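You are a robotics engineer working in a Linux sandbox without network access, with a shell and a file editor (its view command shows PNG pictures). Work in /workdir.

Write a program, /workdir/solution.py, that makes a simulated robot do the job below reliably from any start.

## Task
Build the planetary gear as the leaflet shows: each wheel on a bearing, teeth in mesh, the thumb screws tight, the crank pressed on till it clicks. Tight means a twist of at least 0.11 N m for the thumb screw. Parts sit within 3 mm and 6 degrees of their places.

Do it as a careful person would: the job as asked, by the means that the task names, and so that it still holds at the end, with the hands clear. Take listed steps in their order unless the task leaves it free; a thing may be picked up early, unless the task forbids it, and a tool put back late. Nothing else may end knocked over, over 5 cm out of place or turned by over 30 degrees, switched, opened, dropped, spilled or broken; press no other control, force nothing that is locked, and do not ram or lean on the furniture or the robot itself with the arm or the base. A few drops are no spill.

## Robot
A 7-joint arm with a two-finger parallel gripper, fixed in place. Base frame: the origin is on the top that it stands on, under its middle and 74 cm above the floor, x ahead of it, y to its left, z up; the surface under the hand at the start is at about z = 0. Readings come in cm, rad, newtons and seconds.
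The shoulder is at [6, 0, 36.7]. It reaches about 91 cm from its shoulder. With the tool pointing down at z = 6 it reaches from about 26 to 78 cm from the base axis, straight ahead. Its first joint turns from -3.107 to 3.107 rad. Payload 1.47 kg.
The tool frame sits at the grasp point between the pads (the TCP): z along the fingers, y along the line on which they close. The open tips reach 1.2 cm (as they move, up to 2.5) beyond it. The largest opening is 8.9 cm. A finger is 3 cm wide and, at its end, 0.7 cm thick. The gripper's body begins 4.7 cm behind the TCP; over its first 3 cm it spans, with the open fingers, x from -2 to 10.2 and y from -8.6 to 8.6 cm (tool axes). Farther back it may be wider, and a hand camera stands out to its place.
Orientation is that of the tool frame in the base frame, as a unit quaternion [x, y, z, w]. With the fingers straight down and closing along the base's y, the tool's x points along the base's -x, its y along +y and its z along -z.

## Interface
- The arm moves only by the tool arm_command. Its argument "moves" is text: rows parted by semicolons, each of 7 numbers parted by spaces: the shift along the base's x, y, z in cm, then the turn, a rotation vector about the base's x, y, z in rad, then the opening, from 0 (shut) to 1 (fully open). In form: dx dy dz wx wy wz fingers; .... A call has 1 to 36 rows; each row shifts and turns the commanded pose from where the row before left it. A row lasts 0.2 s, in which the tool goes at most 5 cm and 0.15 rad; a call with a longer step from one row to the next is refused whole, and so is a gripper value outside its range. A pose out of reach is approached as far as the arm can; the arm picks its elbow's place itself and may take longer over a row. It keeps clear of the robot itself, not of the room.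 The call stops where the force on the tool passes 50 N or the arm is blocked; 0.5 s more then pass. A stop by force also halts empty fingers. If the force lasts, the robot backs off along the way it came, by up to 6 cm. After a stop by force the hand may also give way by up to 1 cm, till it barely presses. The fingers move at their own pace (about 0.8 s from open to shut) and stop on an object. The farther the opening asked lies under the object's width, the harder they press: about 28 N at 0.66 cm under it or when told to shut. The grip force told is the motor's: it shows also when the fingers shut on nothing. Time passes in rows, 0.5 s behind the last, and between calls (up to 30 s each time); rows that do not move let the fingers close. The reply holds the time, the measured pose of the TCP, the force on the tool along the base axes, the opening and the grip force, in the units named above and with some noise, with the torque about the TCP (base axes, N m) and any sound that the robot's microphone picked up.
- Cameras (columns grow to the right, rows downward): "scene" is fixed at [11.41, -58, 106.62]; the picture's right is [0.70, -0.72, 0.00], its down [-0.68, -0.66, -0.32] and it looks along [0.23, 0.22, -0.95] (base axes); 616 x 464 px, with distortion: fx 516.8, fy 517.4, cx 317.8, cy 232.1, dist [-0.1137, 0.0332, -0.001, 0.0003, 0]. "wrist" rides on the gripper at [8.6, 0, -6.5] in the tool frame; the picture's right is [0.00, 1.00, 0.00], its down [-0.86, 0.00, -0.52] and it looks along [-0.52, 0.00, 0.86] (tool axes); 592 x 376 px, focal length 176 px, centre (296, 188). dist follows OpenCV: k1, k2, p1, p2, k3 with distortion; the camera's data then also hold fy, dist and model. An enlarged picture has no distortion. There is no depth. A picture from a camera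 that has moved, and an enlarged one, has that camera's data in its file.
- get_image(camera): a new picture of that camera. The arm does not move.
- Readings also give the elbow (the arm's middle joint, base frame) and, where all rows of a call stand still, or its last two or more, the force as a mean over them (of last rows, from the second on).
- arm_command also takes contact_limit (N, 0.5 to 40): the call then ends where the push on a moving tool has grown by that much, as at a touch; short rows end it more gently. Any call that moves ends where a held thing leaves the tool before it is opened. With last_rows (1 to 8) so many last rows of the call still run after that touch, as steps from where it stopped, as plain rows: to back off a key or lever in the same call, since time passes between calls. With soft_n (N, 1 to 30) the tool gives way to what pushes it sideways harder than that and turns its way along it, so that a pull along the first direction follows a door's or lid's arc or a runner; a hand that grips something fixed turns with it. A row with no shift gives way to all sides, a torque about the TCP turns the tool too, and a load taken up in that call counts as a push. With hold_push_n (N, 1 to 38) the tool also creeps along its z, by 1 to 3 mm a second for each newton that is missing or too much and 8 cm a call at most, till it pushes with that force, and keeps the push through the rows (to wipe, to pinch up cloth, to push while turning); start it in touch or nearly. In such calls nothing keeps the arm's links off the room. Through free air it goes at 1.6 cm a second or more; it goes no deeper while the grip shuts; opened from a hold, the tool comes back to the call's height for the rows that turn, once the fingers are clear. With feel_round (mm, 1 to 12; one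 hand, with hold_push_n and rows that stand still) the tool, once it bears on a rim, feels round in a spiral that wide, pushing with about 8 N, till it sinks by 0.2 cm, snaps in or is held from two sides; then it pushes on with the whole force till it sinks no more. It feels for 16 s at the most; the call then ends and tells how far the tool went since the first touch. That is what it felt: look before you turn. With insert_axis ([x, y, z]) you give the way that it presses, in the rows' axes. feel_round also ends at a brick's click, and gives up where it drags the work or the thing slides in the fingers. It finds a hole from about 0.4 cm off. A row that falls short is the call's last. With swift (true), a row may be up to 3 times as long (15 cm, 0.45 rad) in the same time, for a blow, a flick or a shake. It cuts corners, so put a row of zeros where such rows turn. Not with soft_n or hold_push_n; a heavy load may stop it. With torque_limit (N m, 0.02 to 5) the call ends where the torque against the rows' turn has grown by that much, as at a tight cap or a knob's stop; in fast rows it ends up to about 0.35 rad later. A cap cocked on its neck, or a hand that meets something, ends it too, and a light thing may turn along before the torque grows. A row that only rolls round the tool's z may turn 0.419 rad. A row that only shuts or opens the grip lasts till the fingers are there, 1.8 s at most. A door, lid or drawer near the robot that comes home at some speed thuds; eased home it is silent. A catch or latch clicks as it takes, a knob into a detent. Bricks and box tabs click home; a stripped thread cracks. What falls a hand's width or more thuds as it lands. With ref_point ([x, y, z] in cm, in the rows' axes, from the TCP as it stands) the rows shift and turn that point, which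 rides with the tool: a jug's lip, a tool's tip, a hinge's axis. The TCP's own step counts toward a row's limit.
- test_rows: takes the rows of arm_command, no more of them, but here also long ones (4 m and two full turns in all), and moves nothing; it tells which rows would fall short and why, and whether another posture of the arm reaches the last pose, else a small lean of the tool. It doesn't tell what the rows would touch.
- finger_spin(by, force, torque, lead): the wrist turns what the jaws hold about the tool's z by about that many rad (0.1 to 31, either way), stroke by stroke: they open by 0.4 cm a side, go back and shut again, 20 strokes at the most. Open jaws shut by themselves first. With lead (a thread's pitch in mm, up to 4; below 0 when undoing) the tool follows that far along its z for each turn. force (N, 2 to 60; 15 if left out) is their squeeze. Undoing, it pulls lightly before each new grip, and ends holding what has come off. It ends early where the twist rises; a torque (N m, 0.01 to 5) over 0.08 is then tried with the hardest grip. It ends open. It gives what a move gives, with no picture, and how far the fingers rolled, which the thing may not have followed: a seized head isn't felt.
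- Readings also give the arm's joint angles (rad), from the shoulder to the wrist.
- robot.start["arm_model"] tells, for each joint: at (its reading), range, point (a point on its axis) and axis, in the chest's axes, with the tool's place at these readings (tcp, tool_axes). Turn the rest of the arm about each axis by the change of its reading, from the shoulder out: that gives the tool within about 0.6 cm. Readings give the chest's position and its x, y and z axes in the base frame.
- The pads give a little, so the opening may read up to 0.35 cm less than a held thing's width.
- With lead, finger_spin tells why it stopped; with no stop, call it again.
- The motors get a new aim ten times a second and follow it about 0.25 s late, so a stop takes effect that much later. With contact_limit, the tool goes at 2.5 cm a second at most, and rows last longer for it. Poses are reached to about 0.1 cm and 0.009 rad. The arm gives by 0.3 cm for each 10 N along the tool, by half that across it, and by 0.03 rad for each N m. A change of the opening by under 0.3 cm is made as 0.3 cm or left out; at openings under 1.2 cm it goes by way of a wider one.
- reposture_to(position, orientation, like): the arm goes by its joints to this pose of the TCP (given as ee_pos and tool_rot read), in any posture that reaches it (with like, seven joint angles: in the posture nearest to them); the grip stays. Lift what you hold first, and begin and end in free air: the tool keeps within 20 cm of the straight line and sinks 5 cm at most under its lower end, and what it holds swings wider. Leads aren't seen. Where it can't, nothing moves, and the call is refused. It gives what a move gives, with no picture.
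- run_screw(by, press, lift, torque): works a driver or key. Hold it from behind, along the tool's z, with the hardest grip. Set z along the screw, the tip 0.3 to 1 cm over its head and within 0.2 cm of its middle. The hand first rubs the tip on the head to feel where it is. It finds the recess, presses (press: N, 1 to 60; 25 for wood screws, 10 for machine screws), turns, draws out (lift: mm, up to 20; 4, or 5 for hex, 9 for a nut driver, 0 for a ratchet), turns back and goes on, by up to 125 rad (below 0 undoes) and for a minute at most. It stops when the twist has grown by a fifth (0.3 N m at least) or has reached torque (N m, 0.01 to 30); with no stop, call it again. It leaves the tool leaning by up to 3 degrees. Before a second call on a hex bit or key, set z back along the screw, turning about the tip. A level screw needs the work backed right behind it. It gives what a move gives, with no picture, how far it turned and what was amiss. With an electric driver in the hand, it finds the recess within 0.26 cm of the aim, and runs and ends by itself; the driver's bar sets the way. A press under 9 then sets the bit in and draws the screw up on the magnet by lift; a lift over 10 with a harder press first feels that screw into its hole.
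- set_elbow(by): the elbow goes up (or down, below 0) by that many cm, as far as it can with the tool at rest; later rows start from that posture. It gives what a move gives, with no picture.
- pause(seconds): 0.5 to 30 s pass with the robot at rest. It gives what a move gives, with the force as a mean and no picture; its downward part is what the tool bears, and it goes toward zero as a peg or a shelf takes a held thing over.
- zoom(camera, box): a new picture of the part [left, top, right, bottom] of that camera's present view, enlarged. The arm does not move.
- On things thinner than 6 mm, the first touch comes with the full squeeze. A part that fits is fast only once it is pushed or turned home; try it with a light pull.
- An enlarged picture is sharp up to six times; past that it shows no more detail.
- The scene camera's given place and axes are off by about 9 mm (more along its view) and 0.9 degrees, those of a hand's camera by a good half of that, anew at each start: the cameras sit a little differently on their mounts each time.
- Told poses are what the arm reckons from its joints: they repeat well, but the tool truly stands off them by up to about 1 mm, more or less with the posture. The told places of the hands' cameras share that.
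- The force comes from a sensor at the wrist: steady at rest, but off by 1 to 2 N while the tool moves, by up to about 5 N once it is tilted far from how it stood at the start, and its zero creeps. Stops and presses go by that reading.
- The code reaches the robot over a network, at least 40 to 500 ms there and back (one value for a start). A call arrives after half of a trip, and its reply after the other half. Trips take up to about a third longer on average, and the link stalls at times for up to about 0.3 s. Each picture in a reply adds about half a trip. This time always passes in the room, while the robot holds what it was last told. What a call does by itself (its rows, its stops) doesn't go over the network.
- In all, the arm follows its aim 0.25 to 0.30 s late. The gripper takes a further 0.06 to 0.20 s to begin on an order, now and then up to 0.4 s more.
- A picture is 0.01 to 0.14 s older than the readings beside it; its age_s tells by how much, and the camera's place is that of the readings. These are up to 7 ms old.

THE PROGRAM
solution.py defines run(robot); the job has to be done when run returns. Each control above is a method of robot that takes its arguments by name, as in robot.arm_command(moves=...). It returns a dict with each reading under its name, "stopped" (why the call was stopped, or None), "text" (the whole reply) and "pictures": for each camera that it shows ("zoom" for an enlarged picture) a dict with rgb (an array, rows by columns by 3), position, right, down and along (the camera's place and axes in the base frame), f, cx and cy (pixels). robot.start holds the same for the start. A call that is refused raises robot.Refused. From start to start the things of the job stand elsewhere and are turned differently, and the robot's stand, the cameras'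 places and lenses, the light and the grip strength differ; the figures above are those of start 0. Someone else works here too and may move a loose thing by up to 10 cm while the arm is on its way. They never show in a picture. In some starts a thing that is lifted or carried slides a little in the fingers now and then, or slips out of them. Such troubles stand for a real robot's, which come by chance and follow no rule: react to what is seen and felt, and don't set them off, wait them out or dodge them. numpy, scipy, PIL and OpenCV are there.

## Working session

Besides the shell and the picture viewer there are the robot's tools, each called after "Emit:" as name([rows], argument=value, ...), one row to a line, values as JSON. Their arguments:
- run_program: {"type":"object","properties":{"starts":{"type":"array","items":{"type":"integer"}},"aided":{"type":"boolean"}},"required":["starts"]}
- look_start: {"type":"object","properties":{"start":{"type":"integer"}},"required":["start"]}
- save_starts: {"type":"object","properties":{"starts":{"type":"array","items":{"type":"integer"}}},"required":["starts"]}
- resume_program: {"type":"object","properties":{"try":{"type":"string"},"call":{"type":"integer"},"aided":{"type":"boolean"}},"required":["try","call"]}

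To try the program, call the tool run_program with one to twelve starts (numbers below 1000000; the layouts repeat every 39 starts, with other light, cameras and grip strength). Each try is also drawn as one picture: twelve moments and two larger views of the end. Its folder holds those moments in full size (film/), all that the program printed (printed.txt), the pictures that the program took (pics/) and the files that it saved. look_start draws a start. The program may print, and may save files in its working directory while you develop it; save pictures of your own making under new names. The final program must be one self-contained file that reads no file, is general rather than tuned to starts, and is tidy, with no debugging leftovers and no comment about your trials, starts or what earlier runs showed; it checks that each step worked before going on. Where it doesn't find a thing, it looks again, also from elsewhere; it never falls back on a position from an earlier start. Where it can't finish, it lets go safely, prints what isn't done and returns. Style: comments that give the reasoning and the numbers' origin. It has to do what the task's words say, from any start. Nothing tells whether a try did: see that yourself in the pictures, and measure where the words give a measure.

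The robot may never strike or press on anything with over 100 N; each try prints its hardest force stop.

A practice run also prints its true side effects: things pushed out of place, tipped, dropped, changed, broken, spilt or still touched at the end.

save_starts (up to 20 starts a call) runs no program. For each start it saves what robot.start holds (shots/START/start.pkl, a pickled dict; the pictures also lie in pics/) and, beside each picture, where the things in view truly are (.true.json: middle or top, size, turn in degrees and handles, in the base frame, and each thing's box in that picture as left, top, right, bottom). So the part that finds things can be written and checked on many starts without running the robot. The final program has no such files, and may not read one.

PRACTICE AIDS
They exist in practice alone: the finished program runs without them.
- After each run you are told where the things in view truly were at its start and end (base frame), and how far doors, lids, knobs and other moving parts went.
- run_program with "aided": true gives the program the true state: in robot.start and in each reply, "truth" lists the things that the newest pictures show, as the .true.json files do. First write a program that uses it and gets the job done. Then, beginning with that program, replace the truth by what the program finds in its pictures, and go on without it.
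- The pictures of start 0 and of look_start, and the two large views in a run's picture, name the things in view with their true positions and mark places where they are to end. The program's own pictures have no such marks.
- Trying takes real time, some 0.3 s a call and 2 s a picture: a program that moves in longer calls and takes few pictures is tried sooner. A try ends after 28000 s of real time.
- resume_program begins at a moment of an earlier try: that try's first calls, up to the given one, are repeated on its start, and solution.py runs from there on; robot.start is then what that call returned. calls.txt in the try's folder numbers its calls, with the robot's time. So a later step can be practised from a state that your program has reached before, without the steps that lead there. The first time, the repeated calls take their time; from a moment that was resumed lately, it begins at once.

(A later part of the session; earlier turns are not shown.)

```bash
cd /workdir && cat src/60_job.py src/70_handle.py src/72_fetch.py
```

```text
# ---------------------------------------------------------------- getting about and looking

class Workplace:
    """The arm at the table: knows the kit's frame and the obstacles, travels and takes views."""

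    def __init__(self, robot):
        self.robot = robot
        self.arm = Arm(robot)
        self.kit = self.fixed = self.maps = None
        self.base = None     # the kit frame as the base plate has it: the plate lies loose on the mat
        self.things = []     # every loose thing seen, as Thing
        self.built = [Thing("base", np.eye(4))]   # the parts in their places, in the plate's frame
        self.refuted = []    # kinds and places of patches that proved to be no such part
        self.held = None     # the part in the hand, as Thing with its pose in the tool frame

    def set_kit(self, kit, leaflet_foot=lambda x: np.full(len(x), 15.5)):
        self.kit = self.base = kit
        self.fixed = Heights(kit, leaflet_foot)

    def heights(self, without=None):
        heights = self.fixed.copy()
        for frame, things in ((np.eye(4), self.things), (self.base, self.built)):
            for thing in things:
                if thing is not without:
                    heights.add(frame @ thing.pose, thing.solid)
        return heights

    def posture(self, T, heights):
        """Joint angles for T with the forearm clear of the room, or None."""
        q = self.arm.kin.inverse(T)
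        if q is None or heights.gap(self.arm.kin.link_points(q), 1.0) < 1.5:
            return None
        return q

    def bulk(self):
        """Points on the hand and on what it holds, in the tool frame."""
        load = [self.held.points[::5]] if self.held else []
        return np.vstack([*hand_points(round(self.arm.opening, 1)), *load])

    def way_to(self, goal, q):
        """Poses from here to the goal as the joints would go to q, and how many of them only roll.

        Rows that roll far get shared out among the wrist's joints, which twists the arm."""
        arm = self.arm
        start, q0 = arm.pose, arm.joints
        roll = q[6] - q0[6] if abs(q[6] - q0[6]) > 2.2 else 0
        rolled = [start @ turn(a * Z) for a in np.linspace(0, roll, 1 + int(abs(roll) / 0.3))]
        start, q0 = rolled[-1], q0 + roll * np.eye(7)[6]
        shares = np.linspace(0, 1, 2 + int(max(norm(goal[:3, 3] - start[:3, 3]) / 4, abs(q - q0).max() / 0.13)))
        way = [arm.kin.forward(q0 + s * (q - q0))[0] for s in shares]
        off = start[:3, 3] - way[0][:3, 3], goal[:3, 3] - way[-1][:3, 3]
        for s, T in zip(shares, way):   # the joint model is 0.6 cm off: bend the way to its ends
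            T[:3, 3] += (1 - s) * off[0] + s * off[1]
            T[2, 3] = (1 - s) * start[2, 3] + s * goal[2, 3]
        return rolled + way[1:-1] + [goal], len(rolled) - 1

    def travel(self, goal):
        """Up as far as the way needs, across, and down to the goal."""
        arm, heights, bulk = self.arm, self.heights(), self.bulk()
        q = arm.kin.inverse(goal)
        if q is None:
            raise Trouble("a pose is out of reach")
        way, rolls = self.way_to(goal, q)
        # Any loose thing may have been moved into the way, so the hand crosses above them all.
        loose = max([thing.points[:, 2].max() for thing in self.things], default=PATCHES["sun"][1]) + 0.7
        for floor in np.arange(min(arm.position[2], goal[2, 3]), 45, 1.0):
            raised = [shift(0, 0, max(0, floor - T[2, 3])) @ T for T in way]
            if all(apply(T, bulk)[:, 2].min() > loose and heights.lets_pass(T, bulk) for T in raised):
                break
        else:
            raise Trouble("no free way for the hand")
        if rolls:
            if floor > arm.position[2]:
                arm.move(raised[0], 4.5)
            if arm.reposture(raised[rolls], np.r_[arm.joints[:6], q[6]]):
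                raised = raised[rolls:]
        stopped = arm.follow(raised if raised[0][2, 3] > arm.position[2] + 0.2 else raised[1:])
        if stopped:
            raise Trouble(f"the way was cut short: {stopped}")
        above = arm.kin.inverse(raised[-1])
        if (norm(arm.position - raised[-1][:3, 3]) > 0.5 or norm(rotvec(goal @ inv(arm.pose))) > 0.04
                or abs(arm.joints - (q if above is None else above)).max() > 0.7):
            self.right_posture(raised[-1], q, heights)
        if norm(arm.position - goal[:3, 3]) > 0.25 and arm.probe(goal, 8):
            arm.move(raised[-1])
            raise Trouble("the hand met something on its way down")

    def right_posture(self, T, q, heights):
        """Sets a drifted elbow or wrist right, above T: told poses repeat only in like postures, and a
        low elbow could strike something. Where the arm finds no way at once, it goes in stages."""
        arm = self.arm
        for rise, stages in ((5, 1), (12, 1), (12, 5), (20, 5)):
            high = shift(0, 0, rise) @ T
            arm.move(shift(0, 0, high[2, 3] - arm.position[2]) @ arm.pose, 4.5)
            aim = arm.kin.inverse(high)
            postures = np.linspace(arm.joints, q if aim is None else aim, stages + 1)[1:]
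            poses = [arm.kin.forward(between)[0] for between in postures[:-1]] + [high]
            if (all(heights.lets_pass(shift(0, 0, -3) @ P, self.bulk()) for P in poses)
                    and all(map(arm.reposture, poses, postures))):
                break
        arm.move(shift(0, 0, arm.position[2] - T[2, 3]) @ T)
        arm.move(T)

    def view_from(self, eyes, points):
        """Brings the camera to one of the eyes, the first if it is no harder to reach, with the
        points in sight above the fingers. Tells whether one would do."""
        arm, heights, options = self.arm, self.heights(), []
        for order, eye in enumerate(eyes):
            bearing = heading(eye - arm.kin.shoulder)
            now = -wrap(heading(arm.pose[:3, 1]) + PI / 2 - bearing)   # about the last joint's angle
            options += [(order + abs(roll - now) + max(0, abs(roll) - 2) + 6 * abs(lean), eye, bearing, roll, lean)
                        for roll in np.r_[now, np.arange(-2.75, 2.8, 0.25)] for lean in (0, 0.25, -0.25, 0.5)]
        for _, eye, bearing, roll, lean in sorted(options, key=first):
            T = turn(bearing * Z) @ turn(-lean * Y) @ turn((PI - roll) * Z) @ DOWN
            T[:3, 3] = eye - T[:3, :3] @ CAMERA[:3, 3]
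            view = arm.camera(T)
            pixels = view.project(points)
            if (view.holds(pixels, 6).all() and pixels[:, 1].max() < view.centre[1] + 25
                    and heights.lets_pass(T, self.bulk()) and self.posture(T, heights) is not None):
                self.travel(T)
                return True
        return False

    def find_kit(self):
        """Wide pictures tell roughly where the kit is, and closer looks confirm it. Failing that,
        the hand goes high up for new pictures, straight on and to either side."""
        arm, pictures = self.arm, self.robot.start["pictures"].values()
        bearing = heading(arm.position - arm.kin.shoulder)
        for aside in (0, 0.7, -0.7, 1.4, -1.4, 0):
            frames = [found for picture in pictures for found in rough_kit_frames(View(picture))]
            for _, frame in sorted(frames, key=first, reverse=True)[:2]:
                self.set_kit(frame)
                try:
                    self.centre_on_base()
                    return self.calibrate()
                except Trouble as trouble:
                    print(f"base plate: {trouble}")
            arm.lift(max(0.5, 36 - arm.position[2]), 4.5)
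            self.travel(shift(arm.kin.shoulder + polar(42, bearing + aside, 8)) @ turn((bearing + aside + PI) * Z) @ DOWN)
            pictures = [self.robot.get_image(camera=name)["pictures"][name] for name in ("scene", "wrist")]
        raise Trouble("the base plate was not found")

    def centre_on_base(self):
        around = apply(self.kit, polar(11, angles(12), TRACK_TOP))
        # From this height the fingers clear the leaflets, even if the kit is not where it seems.
        if not self.view_from([apply(self.kit, (x, -3, LEAFLET_TOP + 11)) for x in (6, 0, -6)], around):
            raise Trouble("its likely place is out of sight")
        view, cell, box = self.arm.look(around), 0.1, (-12, 12, -12, 12)
        light, _ = view.from_above(view.pale, self.kit, box, TRACK_TOP, cell)
        off = abs(norm(plane_grid((-7.5, 7.55, -7.5, 7.55), 0, cell), axis=-1) - np.mean(TRACK_RADII))
        track, beside = off < 0.3, (off > 0.4) & (off < 0.8)
        score = cv2.filter2D(light, -1, (track / track.sum() - beside / beside.sum()).astype(np.float32))
        row, column = np.unravel_index(score.argmax(), score.shape)
        frame = self.kit @ shift(box[0] + column * cell, box[2] + row * cell, 0)
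        x, share = fit_edges([(view, view.pale, track_curves, 0.03)], lambda x: level(frame, x), np.zeros(4),
                             np.array([1, 1, 1, 0.01]), (8, 5, 3, 2))
        if share < 0.5:
            raise Trouble("its track is not at the likely place")
        self.set_kit(frame @ shift(x[0], x[1], 0))

    def calibrate(self):
        """Fits the camera's seat on the hand, and the kit's pose, to views of the base plate.

        Views with the wrist rolled fix the seat sideways, leaning ones fix it along the fingers,
        and views with the plate off to one side tell the camera's roll from the kit's."""
        arm, views, biases = self.arm, [], []
        centre = apply(self.kit, (0, 0, 4.0))
        bearing = heading(centre - arm.kin.shoulder)
        around = apply(self.kit, np.vstack([polar(7.4, angles(12), TRACK_TOP), PINS + PIN_TOP * Z]))
        for roll, lean, aside, distance in ((0, 0.45, 0, 10), (0, 0, 7, 10), (0, 0, -7, 10), (0, -0.3, 0, 12),
                                            (1.1, 0, 5, 9), (2.2, 0, -3, 10), (-1.1, 0, -5, 9), (-2.2, 0, 3, 10)):
            T = (shift(centre) @ turn((bearing + PI - roll) * Z) @ DOWN @ turn(lean * Y)
                 @ shift(-1, aside, -distance))
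            self.travel(T)
            arm.rest()
            views.append(arm.look(around))
            tool, told = views[-1].told @ inv(CAMERA), told_pose(arm.reply)
            biases.append(np.r_[tool[:3, 3] - told[:3, 3], rotvec(tool @ inv(told))])
        arm.bias = np.mean(biases, 0)
        mount, kit, share = fit_camera(views, self.kit)
        if share < 0.5:
            raise Trouble("the hand camera could not be calibrated on it")
        grey = np.median(np.vstack([v.picture["rgb"][::4, ::4].reshape(-1, 3) for v in views]), 0)
        arm.gains = grey.mean() / grey   # mat and plate fill these pictures, and both are grey
        arm.mount = mount
        self.set_kit(kit)
        self.maps = Survey(kit)

    def picture_of(self, points, height, aside=np.zeros(3)):
        """An enlarged picture of the points from about `height` above them, or None."""
        middle = points.mean(0) + aside
        inward = unit((self.arm.kin.shoulder - middle) * [1, 1, 0])
        eyes = [middle + (height + up) * Z + back * inward
                for up, back in ((0, 0), (0, -4), (0, 4), (5, 0), (5, -7), (5, 7), (10, 0), (5, 14), (10, 24))]
        return self.arm.look(points) if self.view_from(eyes, points) else None

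    def picture_beside(self, points):
        """A second picture from 7 cm aside, which gives the depth, or None."""
        eye, (x, y) = self.arm.camera().eye, self.arm.pose[:3, :2].T
        x = unit(x * [1, 1, 0])
        eyes = [eye + 7 * way + up * Z for up in (0, 5) for way in (x, y, -y, -x)]
        return self.arm.look(points) if self.view_from(eyes, points) else None

    def survey(self, tiles, aside=np.zeros(3)):
        """Looks over the tiles, and takes what is in them for patches yet to be measured."""
        self.arm.grip(FULL_OPENING)
        for tile in tiles:
            view = self.picture_of(apply(self.kit, block(tile, 0, 2)), 27, aside)
            if view:
                self.maps.add(tile, view, self.base, self.built[1:])

        def seen(thing):
            return any(inside(tile, apply(inv(self.kit), thing.middle)) for tile in tiles)

        patches = [patch for patch in self.maps.things() if seen(patch)]
        for patch in patches:
            for kind, point in self.refuted:
                patch.merit *= 0.25 if kind == patch.kind and norm((patch.middle - point)[:2]) < 1.5 else 1
        self.things = [thing for thing in self.things if not seen(thing)] + patches
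        note("survey", tiles, patches)

    def survey_round(self, point, radius):
        at = apply(inv(self.kit), point)
        self.survey([tile for tile in TILES if inside(tile, at, radius)])

    def examine(self, thing):
        """Measures a thing in two close views. Tells whether it is the part it was taken for."""
        size = np.ptp(np.vstack(SOLIDS[thing.kind]), axis=0)
        radius = max(*size[:2], 0.6 * size[2], 2.4) / 2 + (2.2 if thing.kind == "crank" else 1.2)
        near = thing.middle if thing.measured else np.r_[thing.middle[:2], floors_near(self.kit, thing.middle, 0).max() + 0.8]
        around = near + np.vstack([polar(radius, angles(8)), [0.7 * size[2] * Z]])
        self.arm.grip(FULL_OPENING)
        views = [self.picture_of(around, max(15, 11 + 1.5 * radius))]
        views += [views[0] and self.picture_beside(around)]
        pose, grade = measure(thing.kind, views, near, self.kit) if all(views) else (None, 0)
        note("examine", thing.kind, grade, pose, thing, views)
        # True parts grade 0.75 or more; a doubtful patch has to do as well.
        thing.measured = grade > (0.62 if thing.merit > 0.3 else 0.74) and not any(
            part.kind == thing.kind and norm((self.base @ part.pose - pose)[:3, 3]) < 1 for part in self.built)
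        if not thing.measured:
            thing.merit = 0
            self.refuted.append((thing.kind, near))
            return False
        thing.pose, thing.solid, thing.merit = pose, SOLIDS[thing.kind], 1.0

        def stands_for_it(other):
            if other.kind == thing.kind:
                return norm((other.middle - thing.middle)[:2]) < 0.4 * size[:2].max()
            return not other.measured and thing.kind != "ring" and thing.distance(other.middle) < 0.3

        self.things = [other for other in self.things if other is thing or not stands_for_it(other)]
        return True


# ---------------------------------------------------------------- taking and setting down

ROOM_COST = {1.0: 0, 0.5: 0.3, 0.25: 1.2, 0.12: 3.0}
RELEASE = 0.6     # the fingers open by this much to let go
Pick = collections.namedtuple("Pick", "grasp opening")


class Handler(Workplace):
    """Plans grasps, picks parts up, checks how they sit in the hand and sets them down."""

    grasp = None    # by which the held part was taken
    scene = None    # where a part was last handled, and so where to look if it is lost

    def strain(self, T, openings, heights):
        """A cost for having the tool at T: little room, a joint near its end, a straight wrist."""
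< truncated lines 270-284 >
... cheapest of the goals for a part held so, with its cost."""
        best = (np.inf, None)
        for goal in goals:
            T = goal @ inv(in_hand)
            if T[2, 2] < -0.45:   # the fingers lean by 63 degrees at most
                best = min(best, (self.strain(T, (width, width + RELEASE), heights), goal), key=first)
            if best[0] < enough:
                break
        return best

    def plan(self, thing, grasps, goals_for, heights):
        """The cheapest Pick with which the part can also be brought to a goal, or None."""
        best, least = None, np.inf
        for grasp in grasps:
            if grasp.cost + 0.15 >= least:
                break
            T, up = thing.pose @ grasp.pose, thing.pose[:3, :3] @ grasp.up
            for play, cost in ((1.2, grasp.cost), (0.6, grasp.cost + 0.4)):
                opening = grasp.width + play
                if cost >= least or not heights.room(shift(2 * up) @ T, (opening,)):
                    continue
                cost += self.strain(T, (opening, grasp.width), heights)
                if cost < least:
                    cost += self.best_goal(inv(grasp.pose), grasp.width, goals_for(grasp), heights, 0.8)[0] // 0.8
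                if cost < least:
                    best, least = Pick(grasp, opening), cost
        return best

    def part_fitter(self, thing, margin=0.4):
        """Takes a picture where the hand is; returns a function that fits the part's pose to it."""
        points = thing.points
        view = self.arm.look(np.vstack([points.min(0) - margin, points.max(0) + margin, points]))
        cover = self.arm.fingers_in(view)
        knurl = thing.kind == "screw" and Knurl([view], thing.middle, [cover])
        cues = [unhidden(cue, cover) for cue in part_cues(thing.kind, view)]

        def fit(start, pivot, spread):
            if knurl:
                pose, grade = knurl.refine(start, pivot, spread)
            else:
                pose, grade = refine(cues, start, pivot, spread, (12, 8, 5, 3, 2))
            note("fit", thing.kind, grade, pose, thing.pose, pivot, view)
            return ring_phase([view], pose) if thing.kind == "ring" else pose, grade

        return fit

    def pick(self, thing, pick):
        arm, grasp = self.arm, pick.grasp
        up = thing.pose[:3, :3] @ grasp.up
        tips = apply(grasp.pose, hand_points(round(grasp.width, 1))[0]) @ grasp.up
        depth = (np.vstack(SHAPES[thing.kind]) @ grasp.up).max() - tips.min()
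        self.scene = thing.middle
        arm.grip(pick.opening)
        self.travel(shift((depth + 2.5) * up) @ thing.pose @ grasp.pose)
        pose, grade = self.part_fitter(thing)(thing.pose, shift(thing.middle), (0.15, 0.15, 1e-4, 1e-4, 1e-4, 0.04))
        if thing.kind == "screw" and grade < 0.55 and abs(unit(thing.middle - arm.camera().eye) @ pose[:3, 2]) > 0.75:
            pose = thing.pose   # end on it shows little of its knurl; the fingers will tell
        elif grade < 0.45 or norm(Thing(thing.kind, pose).middle - thing.middle) > 0.4:
            thing.measured = False
            raise Trouble(f"the {thing.kind} is no longer where it was")
        thing.pose = pose
        T = pose @ grasp.pose
        arm.move(shift((depth + 0.4) * up) @ T)
        touched = arm.probe(T, 4)
        if touched and (arm.position - T[:3, 3]) @ up > 0.25:
            raise Trouble(f"the fingers met something above the {thing.kind}")
        if not touched and norm(arm.position - T[:3, 3]) > 0.1:
            arm.move(T)
        before = arm.pose
        arm.grip(0)
        # The pads centre the part between them; the closing may also shake the arm a little.
        in_hand = inv(shift((arm.position - before[:3, 3]) * [0, 0, 1]) @ before) @ pose
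        in_hand = shift(0, -(in_hand @ grasp.pose)[1, 3], 0) @ in_hand
        note("picked", thing.kind, arm.opening, in_hand, inv(grasp.pose))
        if not -0.4 < arm.opening - grasp.width < 0.25:
            thing.measured, closed = False, arm.opening
            arm.grip(pick.opening)
            raise Trouble(f"the fingers closed to {closed:.1f} cm on the {thing.kind}")
        self.things.remove(thing)
        self.held, self.grasp = Thing(thing.kind, in_hand), grasp
        arm.move(shift(1.8 * up) @ arm.pose, 0.75)

    def holding(self):
        return self.held is not None and self.arm.opening > 0.6 * self.grasp.width

    def check_hold(self):
        """Measures where the part sits between the pads: it can slide and swing in their plane.
        Tells whether the picture showed that."""
        arm = self.arm
        if not self.holding():
            raise Trouble(f"the {self.held.kind} has slipped out of the fingers")
        thing = Thing(self.held.kind, arm.pose @ self.held.pose)
        closing = arm.pose[:3, 1]
        pivot = shift(apply(arm.pose, (0, 0, tip_reach(self.grasp.width) - 0.5)))
        pivot[:3, :3] = np.stack([unit(np.cross(closing, Z)), closing, unit(Z - closing * closing[2])], 1)
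        fit = self.part_fitter(thing, 0.8)
        free = (0.1, 0.06, 0.15, 0.005, 0.03, 0.02)
        poses = [thing.pose]
        if thing.kind == "sun":   # its round shaft can roll between the pads, and its teeth with it
            poses = [thing.pose @ turn(a * Z) for a in wrap(angles(5, PI / 6), PI / 6)]
        pose, grade = max((fit(start, pivot, free) for start in poses), key=second)
        for drop, swung, start in itertools.product((0.2, 0.45, 0.7, 1.0), (0, 0.15, -0.15), poses):
            if grade > 0.62:
                break
            start = pivot @ shift(0, 0, -drop) @ turn(swung * Y) @ inv(pivot) @ start
            other, better = fit(start, pivot, free)
            pose, grade = (other, better) if better > grade + 0.05 else (pose, grade)
        if grade < 0.4:
            return False
        # One picture tells the depth only to a millimetre, that of a screw's knurl to three, and
        # glare makes short parts seem aslant. Changes as small as that are mostly the picture's.
        moved = inv(pivot) @ pose @ inv(thing.pose) @ pivot
        undo, spread = np.zeros(6), np.array(free)
        doubt, share = (0.35, 1.0) if thing.kind == "screw" else (0.15, 0.5)
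        if abs(moved[0, 3]) < doubt:
            undo[0], spread[0] = -share * moved[0, 3], 0.015
        if thing.kind in ("bearing", "spacer") and abs(rotvec(moved)[1]) < 0.15:
            undo[4], spread[4] = -rotvec(moved)[1], 0.002
        pose, _ = fit(pivot @ twist(undo) @ inv(pivot) @ pose, pivot, spread)
        self.held.pose = inv(arm.pose) @ pose
        return True

    def carry(self, goals, hover, enough=0.0):
        """Brings the held part above the best of the goals, and returns that goal. The finger tips
        may seem a hair too deep for it, as the part's height in the hand is not known that well."""
        heights = self.heights()
        for slack in (0, 0.4):
            raised = [shift(0, 0, slack) @ goal for goal in goals]
            cost, goal = self.best_goal(self.held.pose, self.grasp.width, raised, heights, enough)
            if goal is not None:
                note("goal", cost)
                goal = shift(0, 0, -slack) @ goal
                self.travel(shift(0, 0, hover) @ goal @ inv(self.held.pose))
                return goal
        raise Trouble(f"there is no room to put the {self.held.kind} down as it is held")

    def let_go(self):
        """Opens the fingers a little; returns the part as it was left."""
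        thing = Thing(self.held.kind, self.arm.pose @ self.held.pose)
        self.arm.grip(self.grasp.width + RELEASE)
        self.held, self.scene = None, thing.middle
        return thing

    def set_down(self, goals, enough=0.0):
        """Carries the held part to one of the goals, lowers it till it touches, and leaves it there."""
        goal = self.carry(goals, 3.0, enough)
        self.check_hold()
        T = goal @ inv(self.held.pose)
        self.arm.move(shift(0, 0, 1.2) @ T)
        self.arm.probe(shift(0, 0, -0.6) @ T, 2.5, 0.3)
        self.things.append(self.let_go())
        self.arm.lift(3.5)


# ---------------------------------------------------------------- fetching a part the right way up

class Fetcher(Handler):
    """Finds a part and ends up holding it ready to fit, turning it over on the way if need be."""

    def find(self, kind, passed_over=()):
        """A measured part of that kind. If none is known, the table is searched again tile by tile,
        at last from the sides too, which shows what the gear hides."""
        here = apply(inv(self.kit), self.arm.position if self.scene is None else self.scene)
        nearest = sorted(TILES, key=lambda tile: norm(np.reshape(tile, (2, 2)).mean(1) - here[:2]))
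        looks = [(tile, np.zeros(3)) for tile in nearest + OUTER_TILES]
        looks += [(tile, self.kit[:3, :3] @ aside) for aside in ((7, 4, -4), (-7, -4, -4)) for tile in nearest]
        while True:
            least = 0.3 if len(looks) > 2 * len(TILES) else 0.02
            known = [t for t in self.things if t.kind == kind and t.merit > least and t not in passed_over]
            if known:
                thing = max(known, key=lambda t: (t.measured, t.merit))
                likely = thing.merit > 0.5
                if self.examine(thing):
                    return thing
                if likely:   # it may have been moved, by 10 cm at most
                    self.survey_round(thing.middle, 10)
            elif looks and not passed_over:
                tile, aside = looks.pop(0)
                self.survey([tile], aside)
            else:
                return None

    def neighbours(self, thing, reach):
        points = thing.points[::4]
        gaps = [(min(map(other.distance, points[cv2.convexHull(points[:, :2].astype(np.float32), returnPoints=False).ravel()])), other)
                for other in self.things if other is not thing]
        return [other for gap, other in sorted(gaps, key=first) if gap < reach]

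    def measure_neighbours(self, thing, reach):
        for other in self.neighbours(thing, reach):
            if other in self.things and not other.measured and other.merit > 0.3:
                self.examine(other)

    def spots_for(self, kind, up, near, heights):
        """Places on the mat that are clear all round for a part with its direction `up` upwards,
        the roomiest in easy reach first."""
        points = Thing(kind, resting(kind, up, np.zeros(3), 0)).points
        spots, spare = heights.free_spots(norm(points[:, :2], axis=1).max() + 0.6)
        reach = norm((spots - self.arm.kin.shoulder)[:, :2], axis=1)
        costs = 0.03 * norm(spots - near, axis=1) - np.minimum(spare, 4) + 0.3 * np.maximum(abs(reach - 47) - 11, 0)
        costs += 5 * (norm(spots - near, axis=1) < 4)   # where it lies now has not done
        # What rolls off the mat's edge there would fall from the table.
        costs += 0.5 * np.maximum(MAT[2] + 7 - apply(inv(self.kit), spots)[:, 1], 0)
        chosen = []
        for spot in spots[np.argsort(costs)]:
            if len(chosen) < 14 and all(norm(spot - other) > 6 for other in chosen):
                chosen.append(spot)
        return chosen

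    def ways_to_move(self, thing, heights, seats):
        """Functions that give the goals for a grasp: standing the part up, else laying it where it
        can be stood up from. The hand leans by some 60 degrees for that, and needs a bare lane.
        Each goal leaves the part so that the next grasp is handy, and the last one reaches a seat."""
        kind = thing.kind

        def leading_to(goals, grasps):
            good = (g for g in grasps if not goals or self.best_goal(inv(g.pose), g.width, goals, heights, np.inf)[0] < np.inf)
            return list(itertools.islice(good, 8))

        def handy(up, grasps, count):
            poses = (resting(kind, up, spot, a) for spot in self.spots_for(kind, up, thing.middle, heights) for a in angles(12))
            good = (T for T in poses if any(self.strain(T @ g.pose, (g.width + 1.2,), heights) < 2 for g in grasps))
            return list(itertools.islice(good, count))

        stands = handy(Z, leading_to(seats, (g for g in standing_grasps(kind, 1) if g.fitting)), 72)
        if kind in ("spacer", "bearing"):   # their ends are alike
            stands += [about(Thing(kind, T).middle, PI * T[:3, 0]) @ T for T in stands]

        @functools.lru_cache(maxsize=None)
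        def layings(*up):
            grasps = grasps_of(Thing(kind, resting(kind, np.array(up), np.zeros(3), 0)))
            steep = leading_to(seats, (g for g in grasps if g.fitting)) if kind == "screw" else leading_to(stands, grasps)
            return handy(np.array(up), steep, 16)

        def standing(grasp):
            return stands

        def lying(grasp):
            across = unit(np.cross(Z, grasp.pose[:3, 1]))
            return layings(*across) + layings(*-across) if abs(grasp.up[2]) > 0.7 else layings(*grasp.up)

        if kind == "screw":
            return [lying]
        return [standing, lying] if kind in ON_ITS_SIDE and thing.pose[2, 2] < 0.7 else [standing]

    def move_part(self, thing, seats=()):
        """Sets a part down elsewhere, better placed for taking. Tells whether there was a way."""
        heights = self.heights(thing)
        for goals_for in self.ways_to_move(thing, heights, seats):
            pick = self.plan(thing, grasps_of(thing), goals_for, heights)
            note("plan", thing.kind, goals_for.__name__, pick)
            if pick:
                self.pick(thing, pick)
                self.set_down(goals_for(pick.grasp))
                return True
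        return False

    def fetch(self, kind, goals):
        """Ends holding a part of that kind so that it can be put at one of the goals."""
        passed_over = []
        for _ in range(10):
            thing = self.find(kind, passed_over)
            if thing is None and not passed_over:
                raise Hopeless(f"no {kind} is to be found")
            if thing is None:   # each of them is hemmed in
                in_the_way = [other for other in self.neighbours(passed_over[0], 9) if other.measured and other.merit]
                if not any(self.move_part(other) for other in in_the_way[:4]):
                    raise Trouble(f"the fingers cannot get at the {kind}")
                passed_over = []
                continue
            for reach in (3.0, 9.0):
                self.measure_neighbours(thing, reach)
                fitting = [grasp for grasp in grasps_of(thing) if grasp.fitting]
                pick = self.plan(thing, fitting, lambda grasp: goals, self.heights(thing))
                note("plan", kind, "direct", pick)
                if pick:
                    return self.pick(thing, pick)
                if self.move_part(thing, goals):
                    break
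            else:
                passed_over.append(thing)
        raise Trouble(f"the {kind} could not be stood up")
```

```bash
cd /workdir && cat src/46_survey.py src/47_measure.py
```

```text
# ---------------------------------------------------------------- finding the loose parts

class Thing:
    """Something loose: a part whose pose has been measured, or as yet only a patch in the survey."""

    def __init__(self, kind, pose, solid=None, merit=1.0):
        self.kind, self.pose, self.merit = kind, pose, merit
        self.measured = solid is None
        self.solid = SOLIDS[kind] if solid is None else solid

    @property
    def points(self):
        return apply(self.pose, np.vstack(self.solid))

    def distance(self, point):
        """How far a point lies outside the thing as seen from above; negative within it."""
        hull = cv2.convexHull(self.points[:, :2].astype(np.float32))
        return -cv2.pointPolygonTest(hull, (float(point[0]), float(point[1])), True)

    @property
    def middle(self):
        points = self.points
        return (points.min(0) + points.max(0)) / 2


# One enlarged picture of a tile resolves 0.7 mm, a third of the pitch of a screw's knurl.
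TILES = [(x, x + 16, y, y + 22) for y, xs in ((-25, (-37, -21, -5, 11, 27)), (-3, (27, 11, -5, -21, -37)))
         for x in xs]
# The table beyond those, where a dropped part may roll to.
OUTER_TILES = [(x, x + 16, y, y + 22) for x in (-53, 43) for y in (-25, -3)]
# Area of a part seen from above in cm2, and the greatest height that it may reach.
PATCHES = {"planet": (9.5, 3.2), "spacer": (1.8, 3.1), "sun": (13, 7.6), "ring": (42, 3.2),
           "carrier": (22, 2.2), "crank": (10, 3.6)}


def disc(radius):
    return cv2.getStructuringElement(cv2.MORPH_ELLIPSE, (2 * int(radius) + 1,) * 2)


def saturation(rgb):
    return 1 - (rgb.min(-1) + 10) / (rgb.max(-1) + 10)


class Survey:
    """Maps of the table, in the kit frame, of the parts' colours and of fine grey detail."""

    BOX, CELL, LEVEL = (-53, 59, -25, 19), 1 / 16, 1.6

    def __init__(self, kit):
        self.kit = kit
        self.grid = plane_grid(self.BOX, self.LEVEL, self.CELL)
        self.maps = {name: np.zeros(self.grid.shape[:2], np.float32)
                     for name in (*PATCHES, "stripes", "seal")}

    def furniture(self, view):
        """Where the picture shows the mat's own fittings and edges, or the robot's stand."""
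        pieces = edges_of(MAT, 0, MAT_TOP) + [block(LABEL, MAT_TOP, MAT_TOP), block(RACK, MAT_TOP, 1.15),
                                              block((-50, 55, -35, TABLE_EDGE), 0, 0)]
        pieces += [cylinder(RACK_BOSS, MAT_TOP, RACK_TOP, at) for at in RACK_SOCKETS]
        pieces += [cylinder(0.3, MAT_TOP, 2.0, at) for at in SPACER_PEGS]
        mask = silhouette(view, self.kit, pieces)
        stand = box_points(*STAND, 3)
        stand = stand[(stand - view.eye) @ view.camera[:3, 2] > 3]
        return mask | silhouette(view, np.eye(4), [stand]) if len(stand) > 2 else mask

    def add(self, tile, view, base, built):
        """Enters a tile, leaving out the base plate's edges and pins and the parts built on it."""
        box = np.array(tile) + [-2, 2, -2, 2]
        flat = functools.partial(view.from_above, frame=self.kit, box=box, z=self.LEVEL, cell=self.CELL)
        gear = silhouette(view, base, edges_of(PLATE, MAT_TOP, PLATE_TOP) + SOLIDS["base"][1:])
        parts = np.zeros_like(gear)
        for part in built:
            parts |= silhouette(view, base @ part.pose, part.solid)
        loose, free = (cv2.dilate(flat(mask)[0], disc(0.3 / self.CELL)) == 0
                       for mask in (parts, parts | gear | self.furniture(view) | (saturation(view.rgb) > 0.3)))
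        light, known = flat(view.light)
        layers = {kind: flat(colourfulness(view.rgb, kind))[0] for kind in PATCHES}
        layers["stripes"] = knurl(light, 1 / self.CELL, (known & free).astype(np.float32))
        layers["seal"] = seal(light, 1 / self.CELL)
        margin = int(2 / self.CELL)
        column, row = ((np.array(tile[::2]) - self.BOX[::2]) / self.CELL).astype(int)
        for name, layer in layers.items():
            layer = (layer * (known & loose))[margin:-margin, margin:-margin]
            self.maps[name][row:row + layer.shape[0], column:column + layer.shape[1]] = layer

    def patch(self, kind, outline, height, merit):
        middle = outline.mean(0) * [1, 1, 0]
        if middle[0] > MAT[1] + 4.5 or middle[1] > MAT[3] + 3:
            # The sheets behind the mat and the row of spares beside it have like colours.
            merit, height = 0.2 * min(merit, 1), min(height, 3.0)
        elif kind == "crank":   # its black knob may stick out to either side
            outline = (outline[:, None] + polar(2.8, angles(8))).reshape(-1, 3)
        return Thing(kind, self.kit @ shift(middle), [prism(outline - middle, 0, height)], merit)

    def things(self):
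        found = []
        for kind, (area, height) in PATCHES.items():
            mask = cv2.morphologyEx((self.maps[kind] > 0.33).astype(np.uint8), cv2.MORPH_CLOSE, disc(2))
            count, labels, stats, _ = cv2.connectedComponentsWithStats(mask)
            for label in range(1, count):
                share = stats[label, cv2.CC_STAT_AREA] * self.CELL ** 2 / area
                if (share > 0.3 or share * area > 3) and (kind != "spacer" or share < 2.7):
                    points = self.grid[labels == label].astype(np.float32)
                    hull = points[cv2.convexHull(points[:, :2].copy(), returnPoints=False).ravel()]
                    found.append(self.patch(kind, hull, height, min(share, 1 / share)))
        taken = np.zeros(self.grid.shape[:2], bool)
        for kind, name, least in (("bearing", "seal", 0.57), ("screw", "stripes", 0.021)):
            score = self.maps[name]
            peaks = np.argwhere((score == cv2.dilate(score, np.ones((15, 15)))) & (score > least))
            for row, column in sorted(peaks, key=lambda at: -score[tuple(at)])[:12]:
                if not taken[row, column]:
                    at = self.grid[row, column]
                    taken |= norm(self.grid - at, axis=-1) < 1.8
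                    found.append(self.patch(kind, at + polar(1.25, angles(12)), 2.8, score[row, column] / least))
        return found


def knurl(light, scale, free=1.0):
    """How densely light and dark lines lie side by side; a lone edge gives little."""
    lines = cv2.GaussianBlur(light, (0, 0), 0.03 * scale) - cv2.GaussianBlur(light, (0, 0), 0.1 * scale)
    return cv2.GaussianBlur(np.minimum(abs(lines), 0.06) * free, (0, 0), 0.45 * scale)


def seal(light, scale):
    """Likeness to the face of a bearing: a dark seal between two steel rings."""
    radius = norm(plane_grid((-1.1, 1.11, -1.1, 1.11), 0, 1 / scale), axis=-1)
    dark = (radius > SEAL[0]) & (radius < SEAL[1])
    steel = (radius > 0.4) & (radius < 1.08) & ~dark
    area = (dark | steel).astype(np.float32)
    pattern = (steel / steel.sum() - dark / dark.sum()).astype(np.float32)
    mean, square = (cv2.filter2D(image, -1, area / area.sum()) for image in (light, light ** 2))
    return cv2.filter2D(light, -1, pattern) / (2 * np.sqrt(np.maximum(square - mean ** 2, 0)) + 0.05)


# ---------------------------------------------------------------- measuring a part's pose

LYING = turn(PI / 2 * Y)
# How a part can rest: turns of its frame, and how many headings of each differ.
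TILTS = [turn(polar(0.27, a)) for a in angles(6)]
RESTS = {
    "planet": [T @ turn(a * Z) for T in [np.eye(4)] + TILTS for a in angles(3, PI / 6)]
              + [turn(a * Z) @ LYING @ turn(PI / 12 * Z) for a in angles(8, PI)],
    "sun": [T @ turn(a * Z) for T in [np.eye(4)] + TILTS for a in angles(3, PI / 6)]
           + [turn(a * Z) @ turn(1.8 * Y) @ turn(PI / 12 * Z) for a in angles(16)],
    "ring": [np.eye(4)],
    "carrier": [turn(a * Z) for a in angles(12, 2 * PI / 3)],
    "spacer": [np.eye(4)] + [turn(a * Z) @ LYING for a in angles(12, PI)],
    "screw": [np.eye(4), DOWN] + [turn(a * Z) @ turn(lean * Y) for a in angles(30) for lean in (PI / 2, 1.12)],
    "crank": [turn(a * Z) @ turn(roll * X) for a in angles(30) for roll in (0, PI / 2)],
}


def floors_near(kit, point, margin):
    """The heights of what a thing within `margin` of the point may lie on: table, mat or plate."""
    at = apply(inv(kit), point)
    floors = {0.0: not inside(MAT, at, -margin), MAT_TOP: inside(MAT, at, margin), PLATE_TOP: inside(PLATE, at, margin + 1)}
    return kit[2, 3] + np.array([height for height, there in floors.items() if there])


def blob(view, image, point, reach):
    """The mask of the largest patch of the image within `reach` of a point, or None."""
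    scale = view.scale(point)
    mask = cv2.morphologyEx((image > 0.33).astype(np.uint8), cv2.MORPH_CLOSE, disc(0.08 * scale))
    mask = cv2.morphologyEx(mask, cv2.MORPH_OPEN, disc(0.09 * scale))
    _, labels = cv2.connectedComponents(mask)
    near = cv2.circle(np.zeros_like(mask), tuple(int(v) for v in view.project(point)), int(reach * scale), 1, -1)
    counts = np.bincount(labels[(near & mask) > 0], minlength=1)
    if counts.max() < 0.3 * scale ** 2:
        return None
    mask = (labels == counts.argmax()).astype(np.uint8)
    return cv2.drawContours(mask, cv2.findContours(mask, cv2.RETR_EXTERNAL, cv2.CHAIN_APPROX_SIMPLE)[0], -1, 1, -1)


def centroid(mask):
    moments = cv2.moments(mask, binaryImage=True)
    return np.array([moments["m10"], moments["m01"]]) / max(moments["m00"], 1) + 0.5


def meeting_point(views, pixels, near):
    """Where the rays through the pixels meet; `near` settles what they leave open."""
    across = [np.eye(3) - np.outer(ray, ray) for ray in map(View.ray, views, pixels)]
    return np.linalg.solve(sum(across) + 1e-3 * np.eye(3),
                           sum(A @ view.eye for A, view in zip(across, views)) + 1e-3 * near)


def overlap(views, masks, T, pieces):
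    drawn = [silhouette(view, T, pieces, mask.shape[1] / view.size[0]) for view, mask in zip(views, masks)]
    return np.mean([(a & b).sum() / max((a | b).sum(), 1) for a, b in zip(drawn, masks)])


def seal_curves(view, T):
    return joined([rim(view, T, radius, 0.7, sign) for radius, sign in zip(SEAL, (-1, 1))])


def part_cues(kind, view):
    if kind == "bearing":
        return [(view, view.light, seal_curves, 0.05)]
    if kind == "screw":   # polished steel may be lighter or darker than what is behind it
        return [(view, view.light, lambda v, T: outline(v, T, SHAPES[kind], 0), 0.05)]
    whole = SOLIDS[kind] if kind == "crank" else None
    cues = [(view, colourfulness(view.rgb, kind), lambda v, T: outline(v, T, SHAPES[kind], -1, whole), 0.1)]
    if kind == "crank":
        cues.append((view, view.light, lambda v, T: outline(v, T, KNOB, 1, whole), 0.05))
    return cues


def unhidden(cue, cover):
    """The cue without the points that a mask of nearer things covers."""
    view, image, curves, least_step = cue
    cover = cv2.dilate(cover, disc(5))

    def free_curves(view, T):
        found = curves(view, T)
        if not len(found[0]):
            return found
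        free = sample(cover, view.project(apply(T, found[0]))[None])[0] == 0
        return [column[free] for column in found]

    return view, image, free_curves, least_step


def refine(cues, T, pivot, spread, reaches):
    """The pose near T that fits the cues, and the share of edges that agree with it.

    spread is how far T may be off along and about the axes of the frame `pivot`."""
    def place(x):
        return pivot @ twist(x) @ inv(pivot) @ T

    coarse = max(1, cues[0][0].scale(T[:3, 3]) / 35)   # the models are no truer than 0.4 mm
    x, share = fit_edges(cues, place, np.zeros(6), np.array(spread, float), coarse * np.array(reaches))
    return place(x), share


def squared_up(kind, cues, T, share, floors):
    """A part that fits about as well standing or lying level does so, on what is under it."""
    axis, middle = T[:3, 2], Thing(kind, T).middle
    standing = abs(axis[2]) > 0.7
    off = swing(axis, Z * np.sign(axis[2]) if standing else unit(axis * [1, 1, 0]))
    span = np.ptp(np.vstack(SHAPES[kind]), axis=0).max()
    if norm(off) > 0.4 / span or (kind == "crank" and not standing):
        return T
    flat = about(middle, off) @ T
    above = min(Thing(kind, flat).points[:, 2].min() - floors, key=abs)
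    if abs(above) < 0.45:   # the arm's own reckoning may be off by a millimetre
        flat = shift(0, 0, np.clip(above, -0.08, 0.08) - above) @ flat
    flat, flat_share = refine(cues, flat, shift(middle), (0.3, 0.3, 0.003, 1e-4, 1e-4, 0.1), (6, 4, 3, 2))
    return flat if flat_share > share - 0.2 else T


def ring_phase(views, T):
    """The ring's pose with a tooth along x: their ridges are light, the gaps between them dark."""
    around = angles(720)
    ridges = apply(T, polar(np.array([[5.45], [5.6]]), around[None] + np.zeros((2, 1)), 1.5))
    total = 0
    for view in views:
        pixels = view.project(ridges)
        blue = sample(view.rgb[..., 2] - view.rgb[..., 0], pixels)
        seen = view.holds(pixels)
        total += ((blue - blue[seen].mean()) * seen * np.exp(36j * around)).sum()
    return T @ turn(np.angle(total) / 36 * Z)


def planet_way_up(views, T):
    """A planet's outline is the same from both faces; its underside has the wider hole."""
    def rim_contrast(S):
        total = 0
        for view in views:
            from_above = apply(inv(S), view.eye)[2] > 0.7
            points, normals, _ = rim(view, S, *((PLANET_BORE, 1.4) if from_above else (PLANET_POCKET, 0)), 0)
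            total += find_edges(view.light, view.project(apply(S, points)), normals, 3, 0)[1].mean()
        return total

    return max(T, T @ about((0, 0, 0.7), PI * X), key=rim_contrast)


def bearing_poses(views, near):
    pixels = []
    for view in views:
        box, z = (near[0] - 3, near[0] + 3, near[1] - 3, near[1] + 3), 1.6
        score = seal(view.from_above(view.light, np.eye(4), box, z, 0.04)[0], 25)
        pixels.append(view.project(plane_grid(box, z, 0.04).reshape(-1, 3)[score.argmax()]))
    return [(1.0, shift(meeting_point(views, pixels, near) - 0.7 * Z))]


def rough_poses(kind, views, near):
    """The few poses whose silhouettes cover the part's patches best, each with that share."""
    pieces, zoom = SHAPES[kind], 0.25
    reach = norm(np.ptp(np.vstack(pieces), axis=0)[:2]) / 2.5 + 0.5
    masks = [blob(view, colourfulness(view.rgb, kind), near, reach) for view in views]
    if any(mask is None for mask in masks):
        return []
    target = meeting_point(views, [centroid(mask) for mask in masks], near)
    masks = [cv2.resize(mask, None, fx=zoom, fy=zoom, interpolation=cv2.INTER_AREA) for mask in masks]

    def centred(R):
        T = shift(target - Thing(kind, R, pieces).middle) @ R
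        drawn = [centroid(silhouette(view, T, pieces, zoom)) / zoom for view in views]
        T = shift(target - meeting_point(views, drawn, near)) @ T
        return overlap(views, masks, T, pieces), T

    poses = []
    for best in sorted(map(centred, RESTS[kind]), key=first, reverse=True)[:3]:
        for step in (0.1, 0.1, 0.05, 0.025):
            for way in np.vstack([np.eye(3), -np.eye(3)]):
                best = max(best, centred(turn(step * way) @ best[1]), key=first)
        poses.append(best)
    if kind == "crank":   # its green part looks the same from both faces
        poses = [(covered, min((T, T @ about((0, 0, 0.635), PI * X)), key=lambda S: sum(
            view.light[silhouette(view, S, KNOB) > 0].sum() / max(silhouette(view, S, KNOB).sum(), 1)
            for view in views))) for covered, T in poses]
    return poses


class Knurl:
    """Finds a thumb screw by its lines, as its polished steel may be as grey as the mat: the knurl
    runs along the screw, and the thread makes the shank look busy."""

    HEAD = (0, 0, 2.0)

    def __init__(self, views, near, covers=None):
        self.views, self.fields = views, []
        for i, view in enumerate(views):
            dy, dx = np.gradient(view.light)
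            blurred = cv2.GaussianBlur(np.dstack([dx * dx - dy * dy, 2 * dx * dy, dx * dx + dy * dy]),
                                       (0, 0), 0.035 * view.scale(near))
            grain = 3 * np.median(blurred[..., 2]) + 3e-5
            field = blurred / (blurred[..., 2:] + grain * np.array([1, 1, 6])) * (saturation(view.rgb) < 0.4)[..., None]
            self.fields.append((field * (1 if covers is None else 1 - covers[i][..., None])).astype(np.float32))

    @staticmethod
    def pattern(view, T):
        """Pixels, with weights for the direction of the lines there and for their presence."""
        facing = heading(apply(inv(T), view.eye) - Knurl.HEAD)
        round_it = facing + np.arcsin(np.linspace(-0.93, 0.93, 14))
        side, head, shank = polar(1, facing + PI / 2), np.linspace(1.57, 2.45, 6), np.linspace(0.1, 1.1, 8)
        groups = [(polar(0.95, round_it, z), 1, 0) for z in head]
        groups += [(polar(0.95, round_it, z), -0.8, 0) for z in (1.33, 1.43, 2.59, 2.69)]
        groups += [(np.outer([-r, r], side) + z * Z, -0.8, 0) for r in (1.08, 1.2) for z in head]
        groups += [(np.outer([-0.15, 0, 0.15], side) + z * Z, 0, 1.5) for z in shank]
        groups += [(np.outer([-0.42, 0.42], side) + z * Z, 0, -1.2) for z in shank[:5]]
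        groups += [(np.outer([-0.15, 0, 0.15], side) - 0.2 * Z, 0, -1.2)]
        points = apply(T, np.vstack([group[0] for group in groups]))
        lined, busy = np.vstack([np.tile(group[1:], (len(group[0]), 1)) for group in groups]).T
        pixels = view.project(points)
        way = (view.project(points + 0.1 * T[:3, 2]) - pixels) @ [1, 1j]
        doubled = -lined * (way / np.maximum(abs(way), 1e-6)) ** 2
        return pixels, np.c_[doubled.real, doubled.imag, busy] / 120

    def scores(self, T, offsets=np.zeros((1, 3))):
        total, head = 0, apply(T, self.HEAD)
        for view, field in zip(self.views, self.fields):
            pixels, expected = self.pattern(view, T)
            moves = view.project(head + offsets) - view.project(head)
            total = total + (sample(field, pixels + moves[:, None]) * expected).sum((1, 2))
        return total / len(self.views)

    def refine(self, T, pivot, spread):
        """Like refine for edges; the grade is about 0.85 for a screw in full view."""
        spread = np.array(spread, float)
        free = spread > 1e-3

        def place(x):
            six = np.zeros(6)
            six[free] = x * spread[free]
            return pivot @ twist(six) @ inv(pivot) @ T

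        x = np.zeros(free.sum())
        for size in (1.0, 0.4):
            x = minimize(lambda x: 0.004 * x @ x - self.scores(place(x))[0], x, method="Nelder-Mead",
                         options=dict(initial_simplex=x + size * np.vstack([np.eye(len(x)), 0 * x]) - 0.2 * size,
                                      xatol=0.03, fatol=5e-4)).x
        return place(x), self.scores(place(x))[0]

    def search(self, near, kit):
        offsets = plane_grid((-1.5, 1.51, -1.5, 1.51), 0, 0.15).reshape(-1, 3)
        tries = []
        for rest in RESTS["screw"]:
            for floor in floors_near(kit, near, 2.0):
                T = shift(*(near - apply(rest, self.HEAD))[:2], floor - Thing("screw", rest).points[:, 2].min()) @ rest
                scores = self.scores(T, offsets)
                T = shift(offsets[scores.argmax()]) @ T
                if floor in floors_near(kit, apply(T, self.HEAD), 0.3):
                    tries.append((scores.max(), T))
        fits = [self.refine(T, shift(apply(T, self.HEAD)), (0.15, 0.15, 0.04, 0, 0, 0.15))
                for _, T in sorted(tries, key=first, reverse=True)[:4]]
        T, grade = max(fits, key=second, default=(shift(near), 0.0))
        # It may also lie aslant, across an edge.
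        aslant, better = self.refine(T, shift(apply(T, self.HEAD)), (0.1, 0.1, 0.2, 0.15, 0.15, 0.05))
        return (aslant, better) if better > grade + 0.06 else (T, grade)


def measure(kind, views, near, kit):
    """The pose of the part of that kind near a point, and a grade up to 1 for how well it fits."""
    if kind == "screw":
        return Knurl(views, near).search(near, kit)
    cues = [cue for view in views for cue in part_cues(kind, view)]
    fits = []
    for covered, T in bearing_poses(views, near) if kind == "bearing" else rough_poses(kind, views, near):
        T, share = refine(cues, T, shift(Thing(kind, T).middle), (0.3, 0.3, 0.4, 0.15, 0.15, 0.15), (9, 6, 4, 3, 2, 2))
        fits.append(((covered + share) / 2, share, T))
    if not fits:
        return None, 0.0
    grade, share, T = max(fits, key=first)
    T = squared_up(kind, cues, T, share, floors_near(kit, near, 2.0))
    if kind == "spacer" and T[2, 2] < -0.7:   # its ends are alike
        T = T @ about((0, 0, 1.105), PI * X)
    if kind in ("ring", "planet"):
        T = (ring_phase if kind == "ring" else planet_way_up)(views, T)
    return T, grade
```

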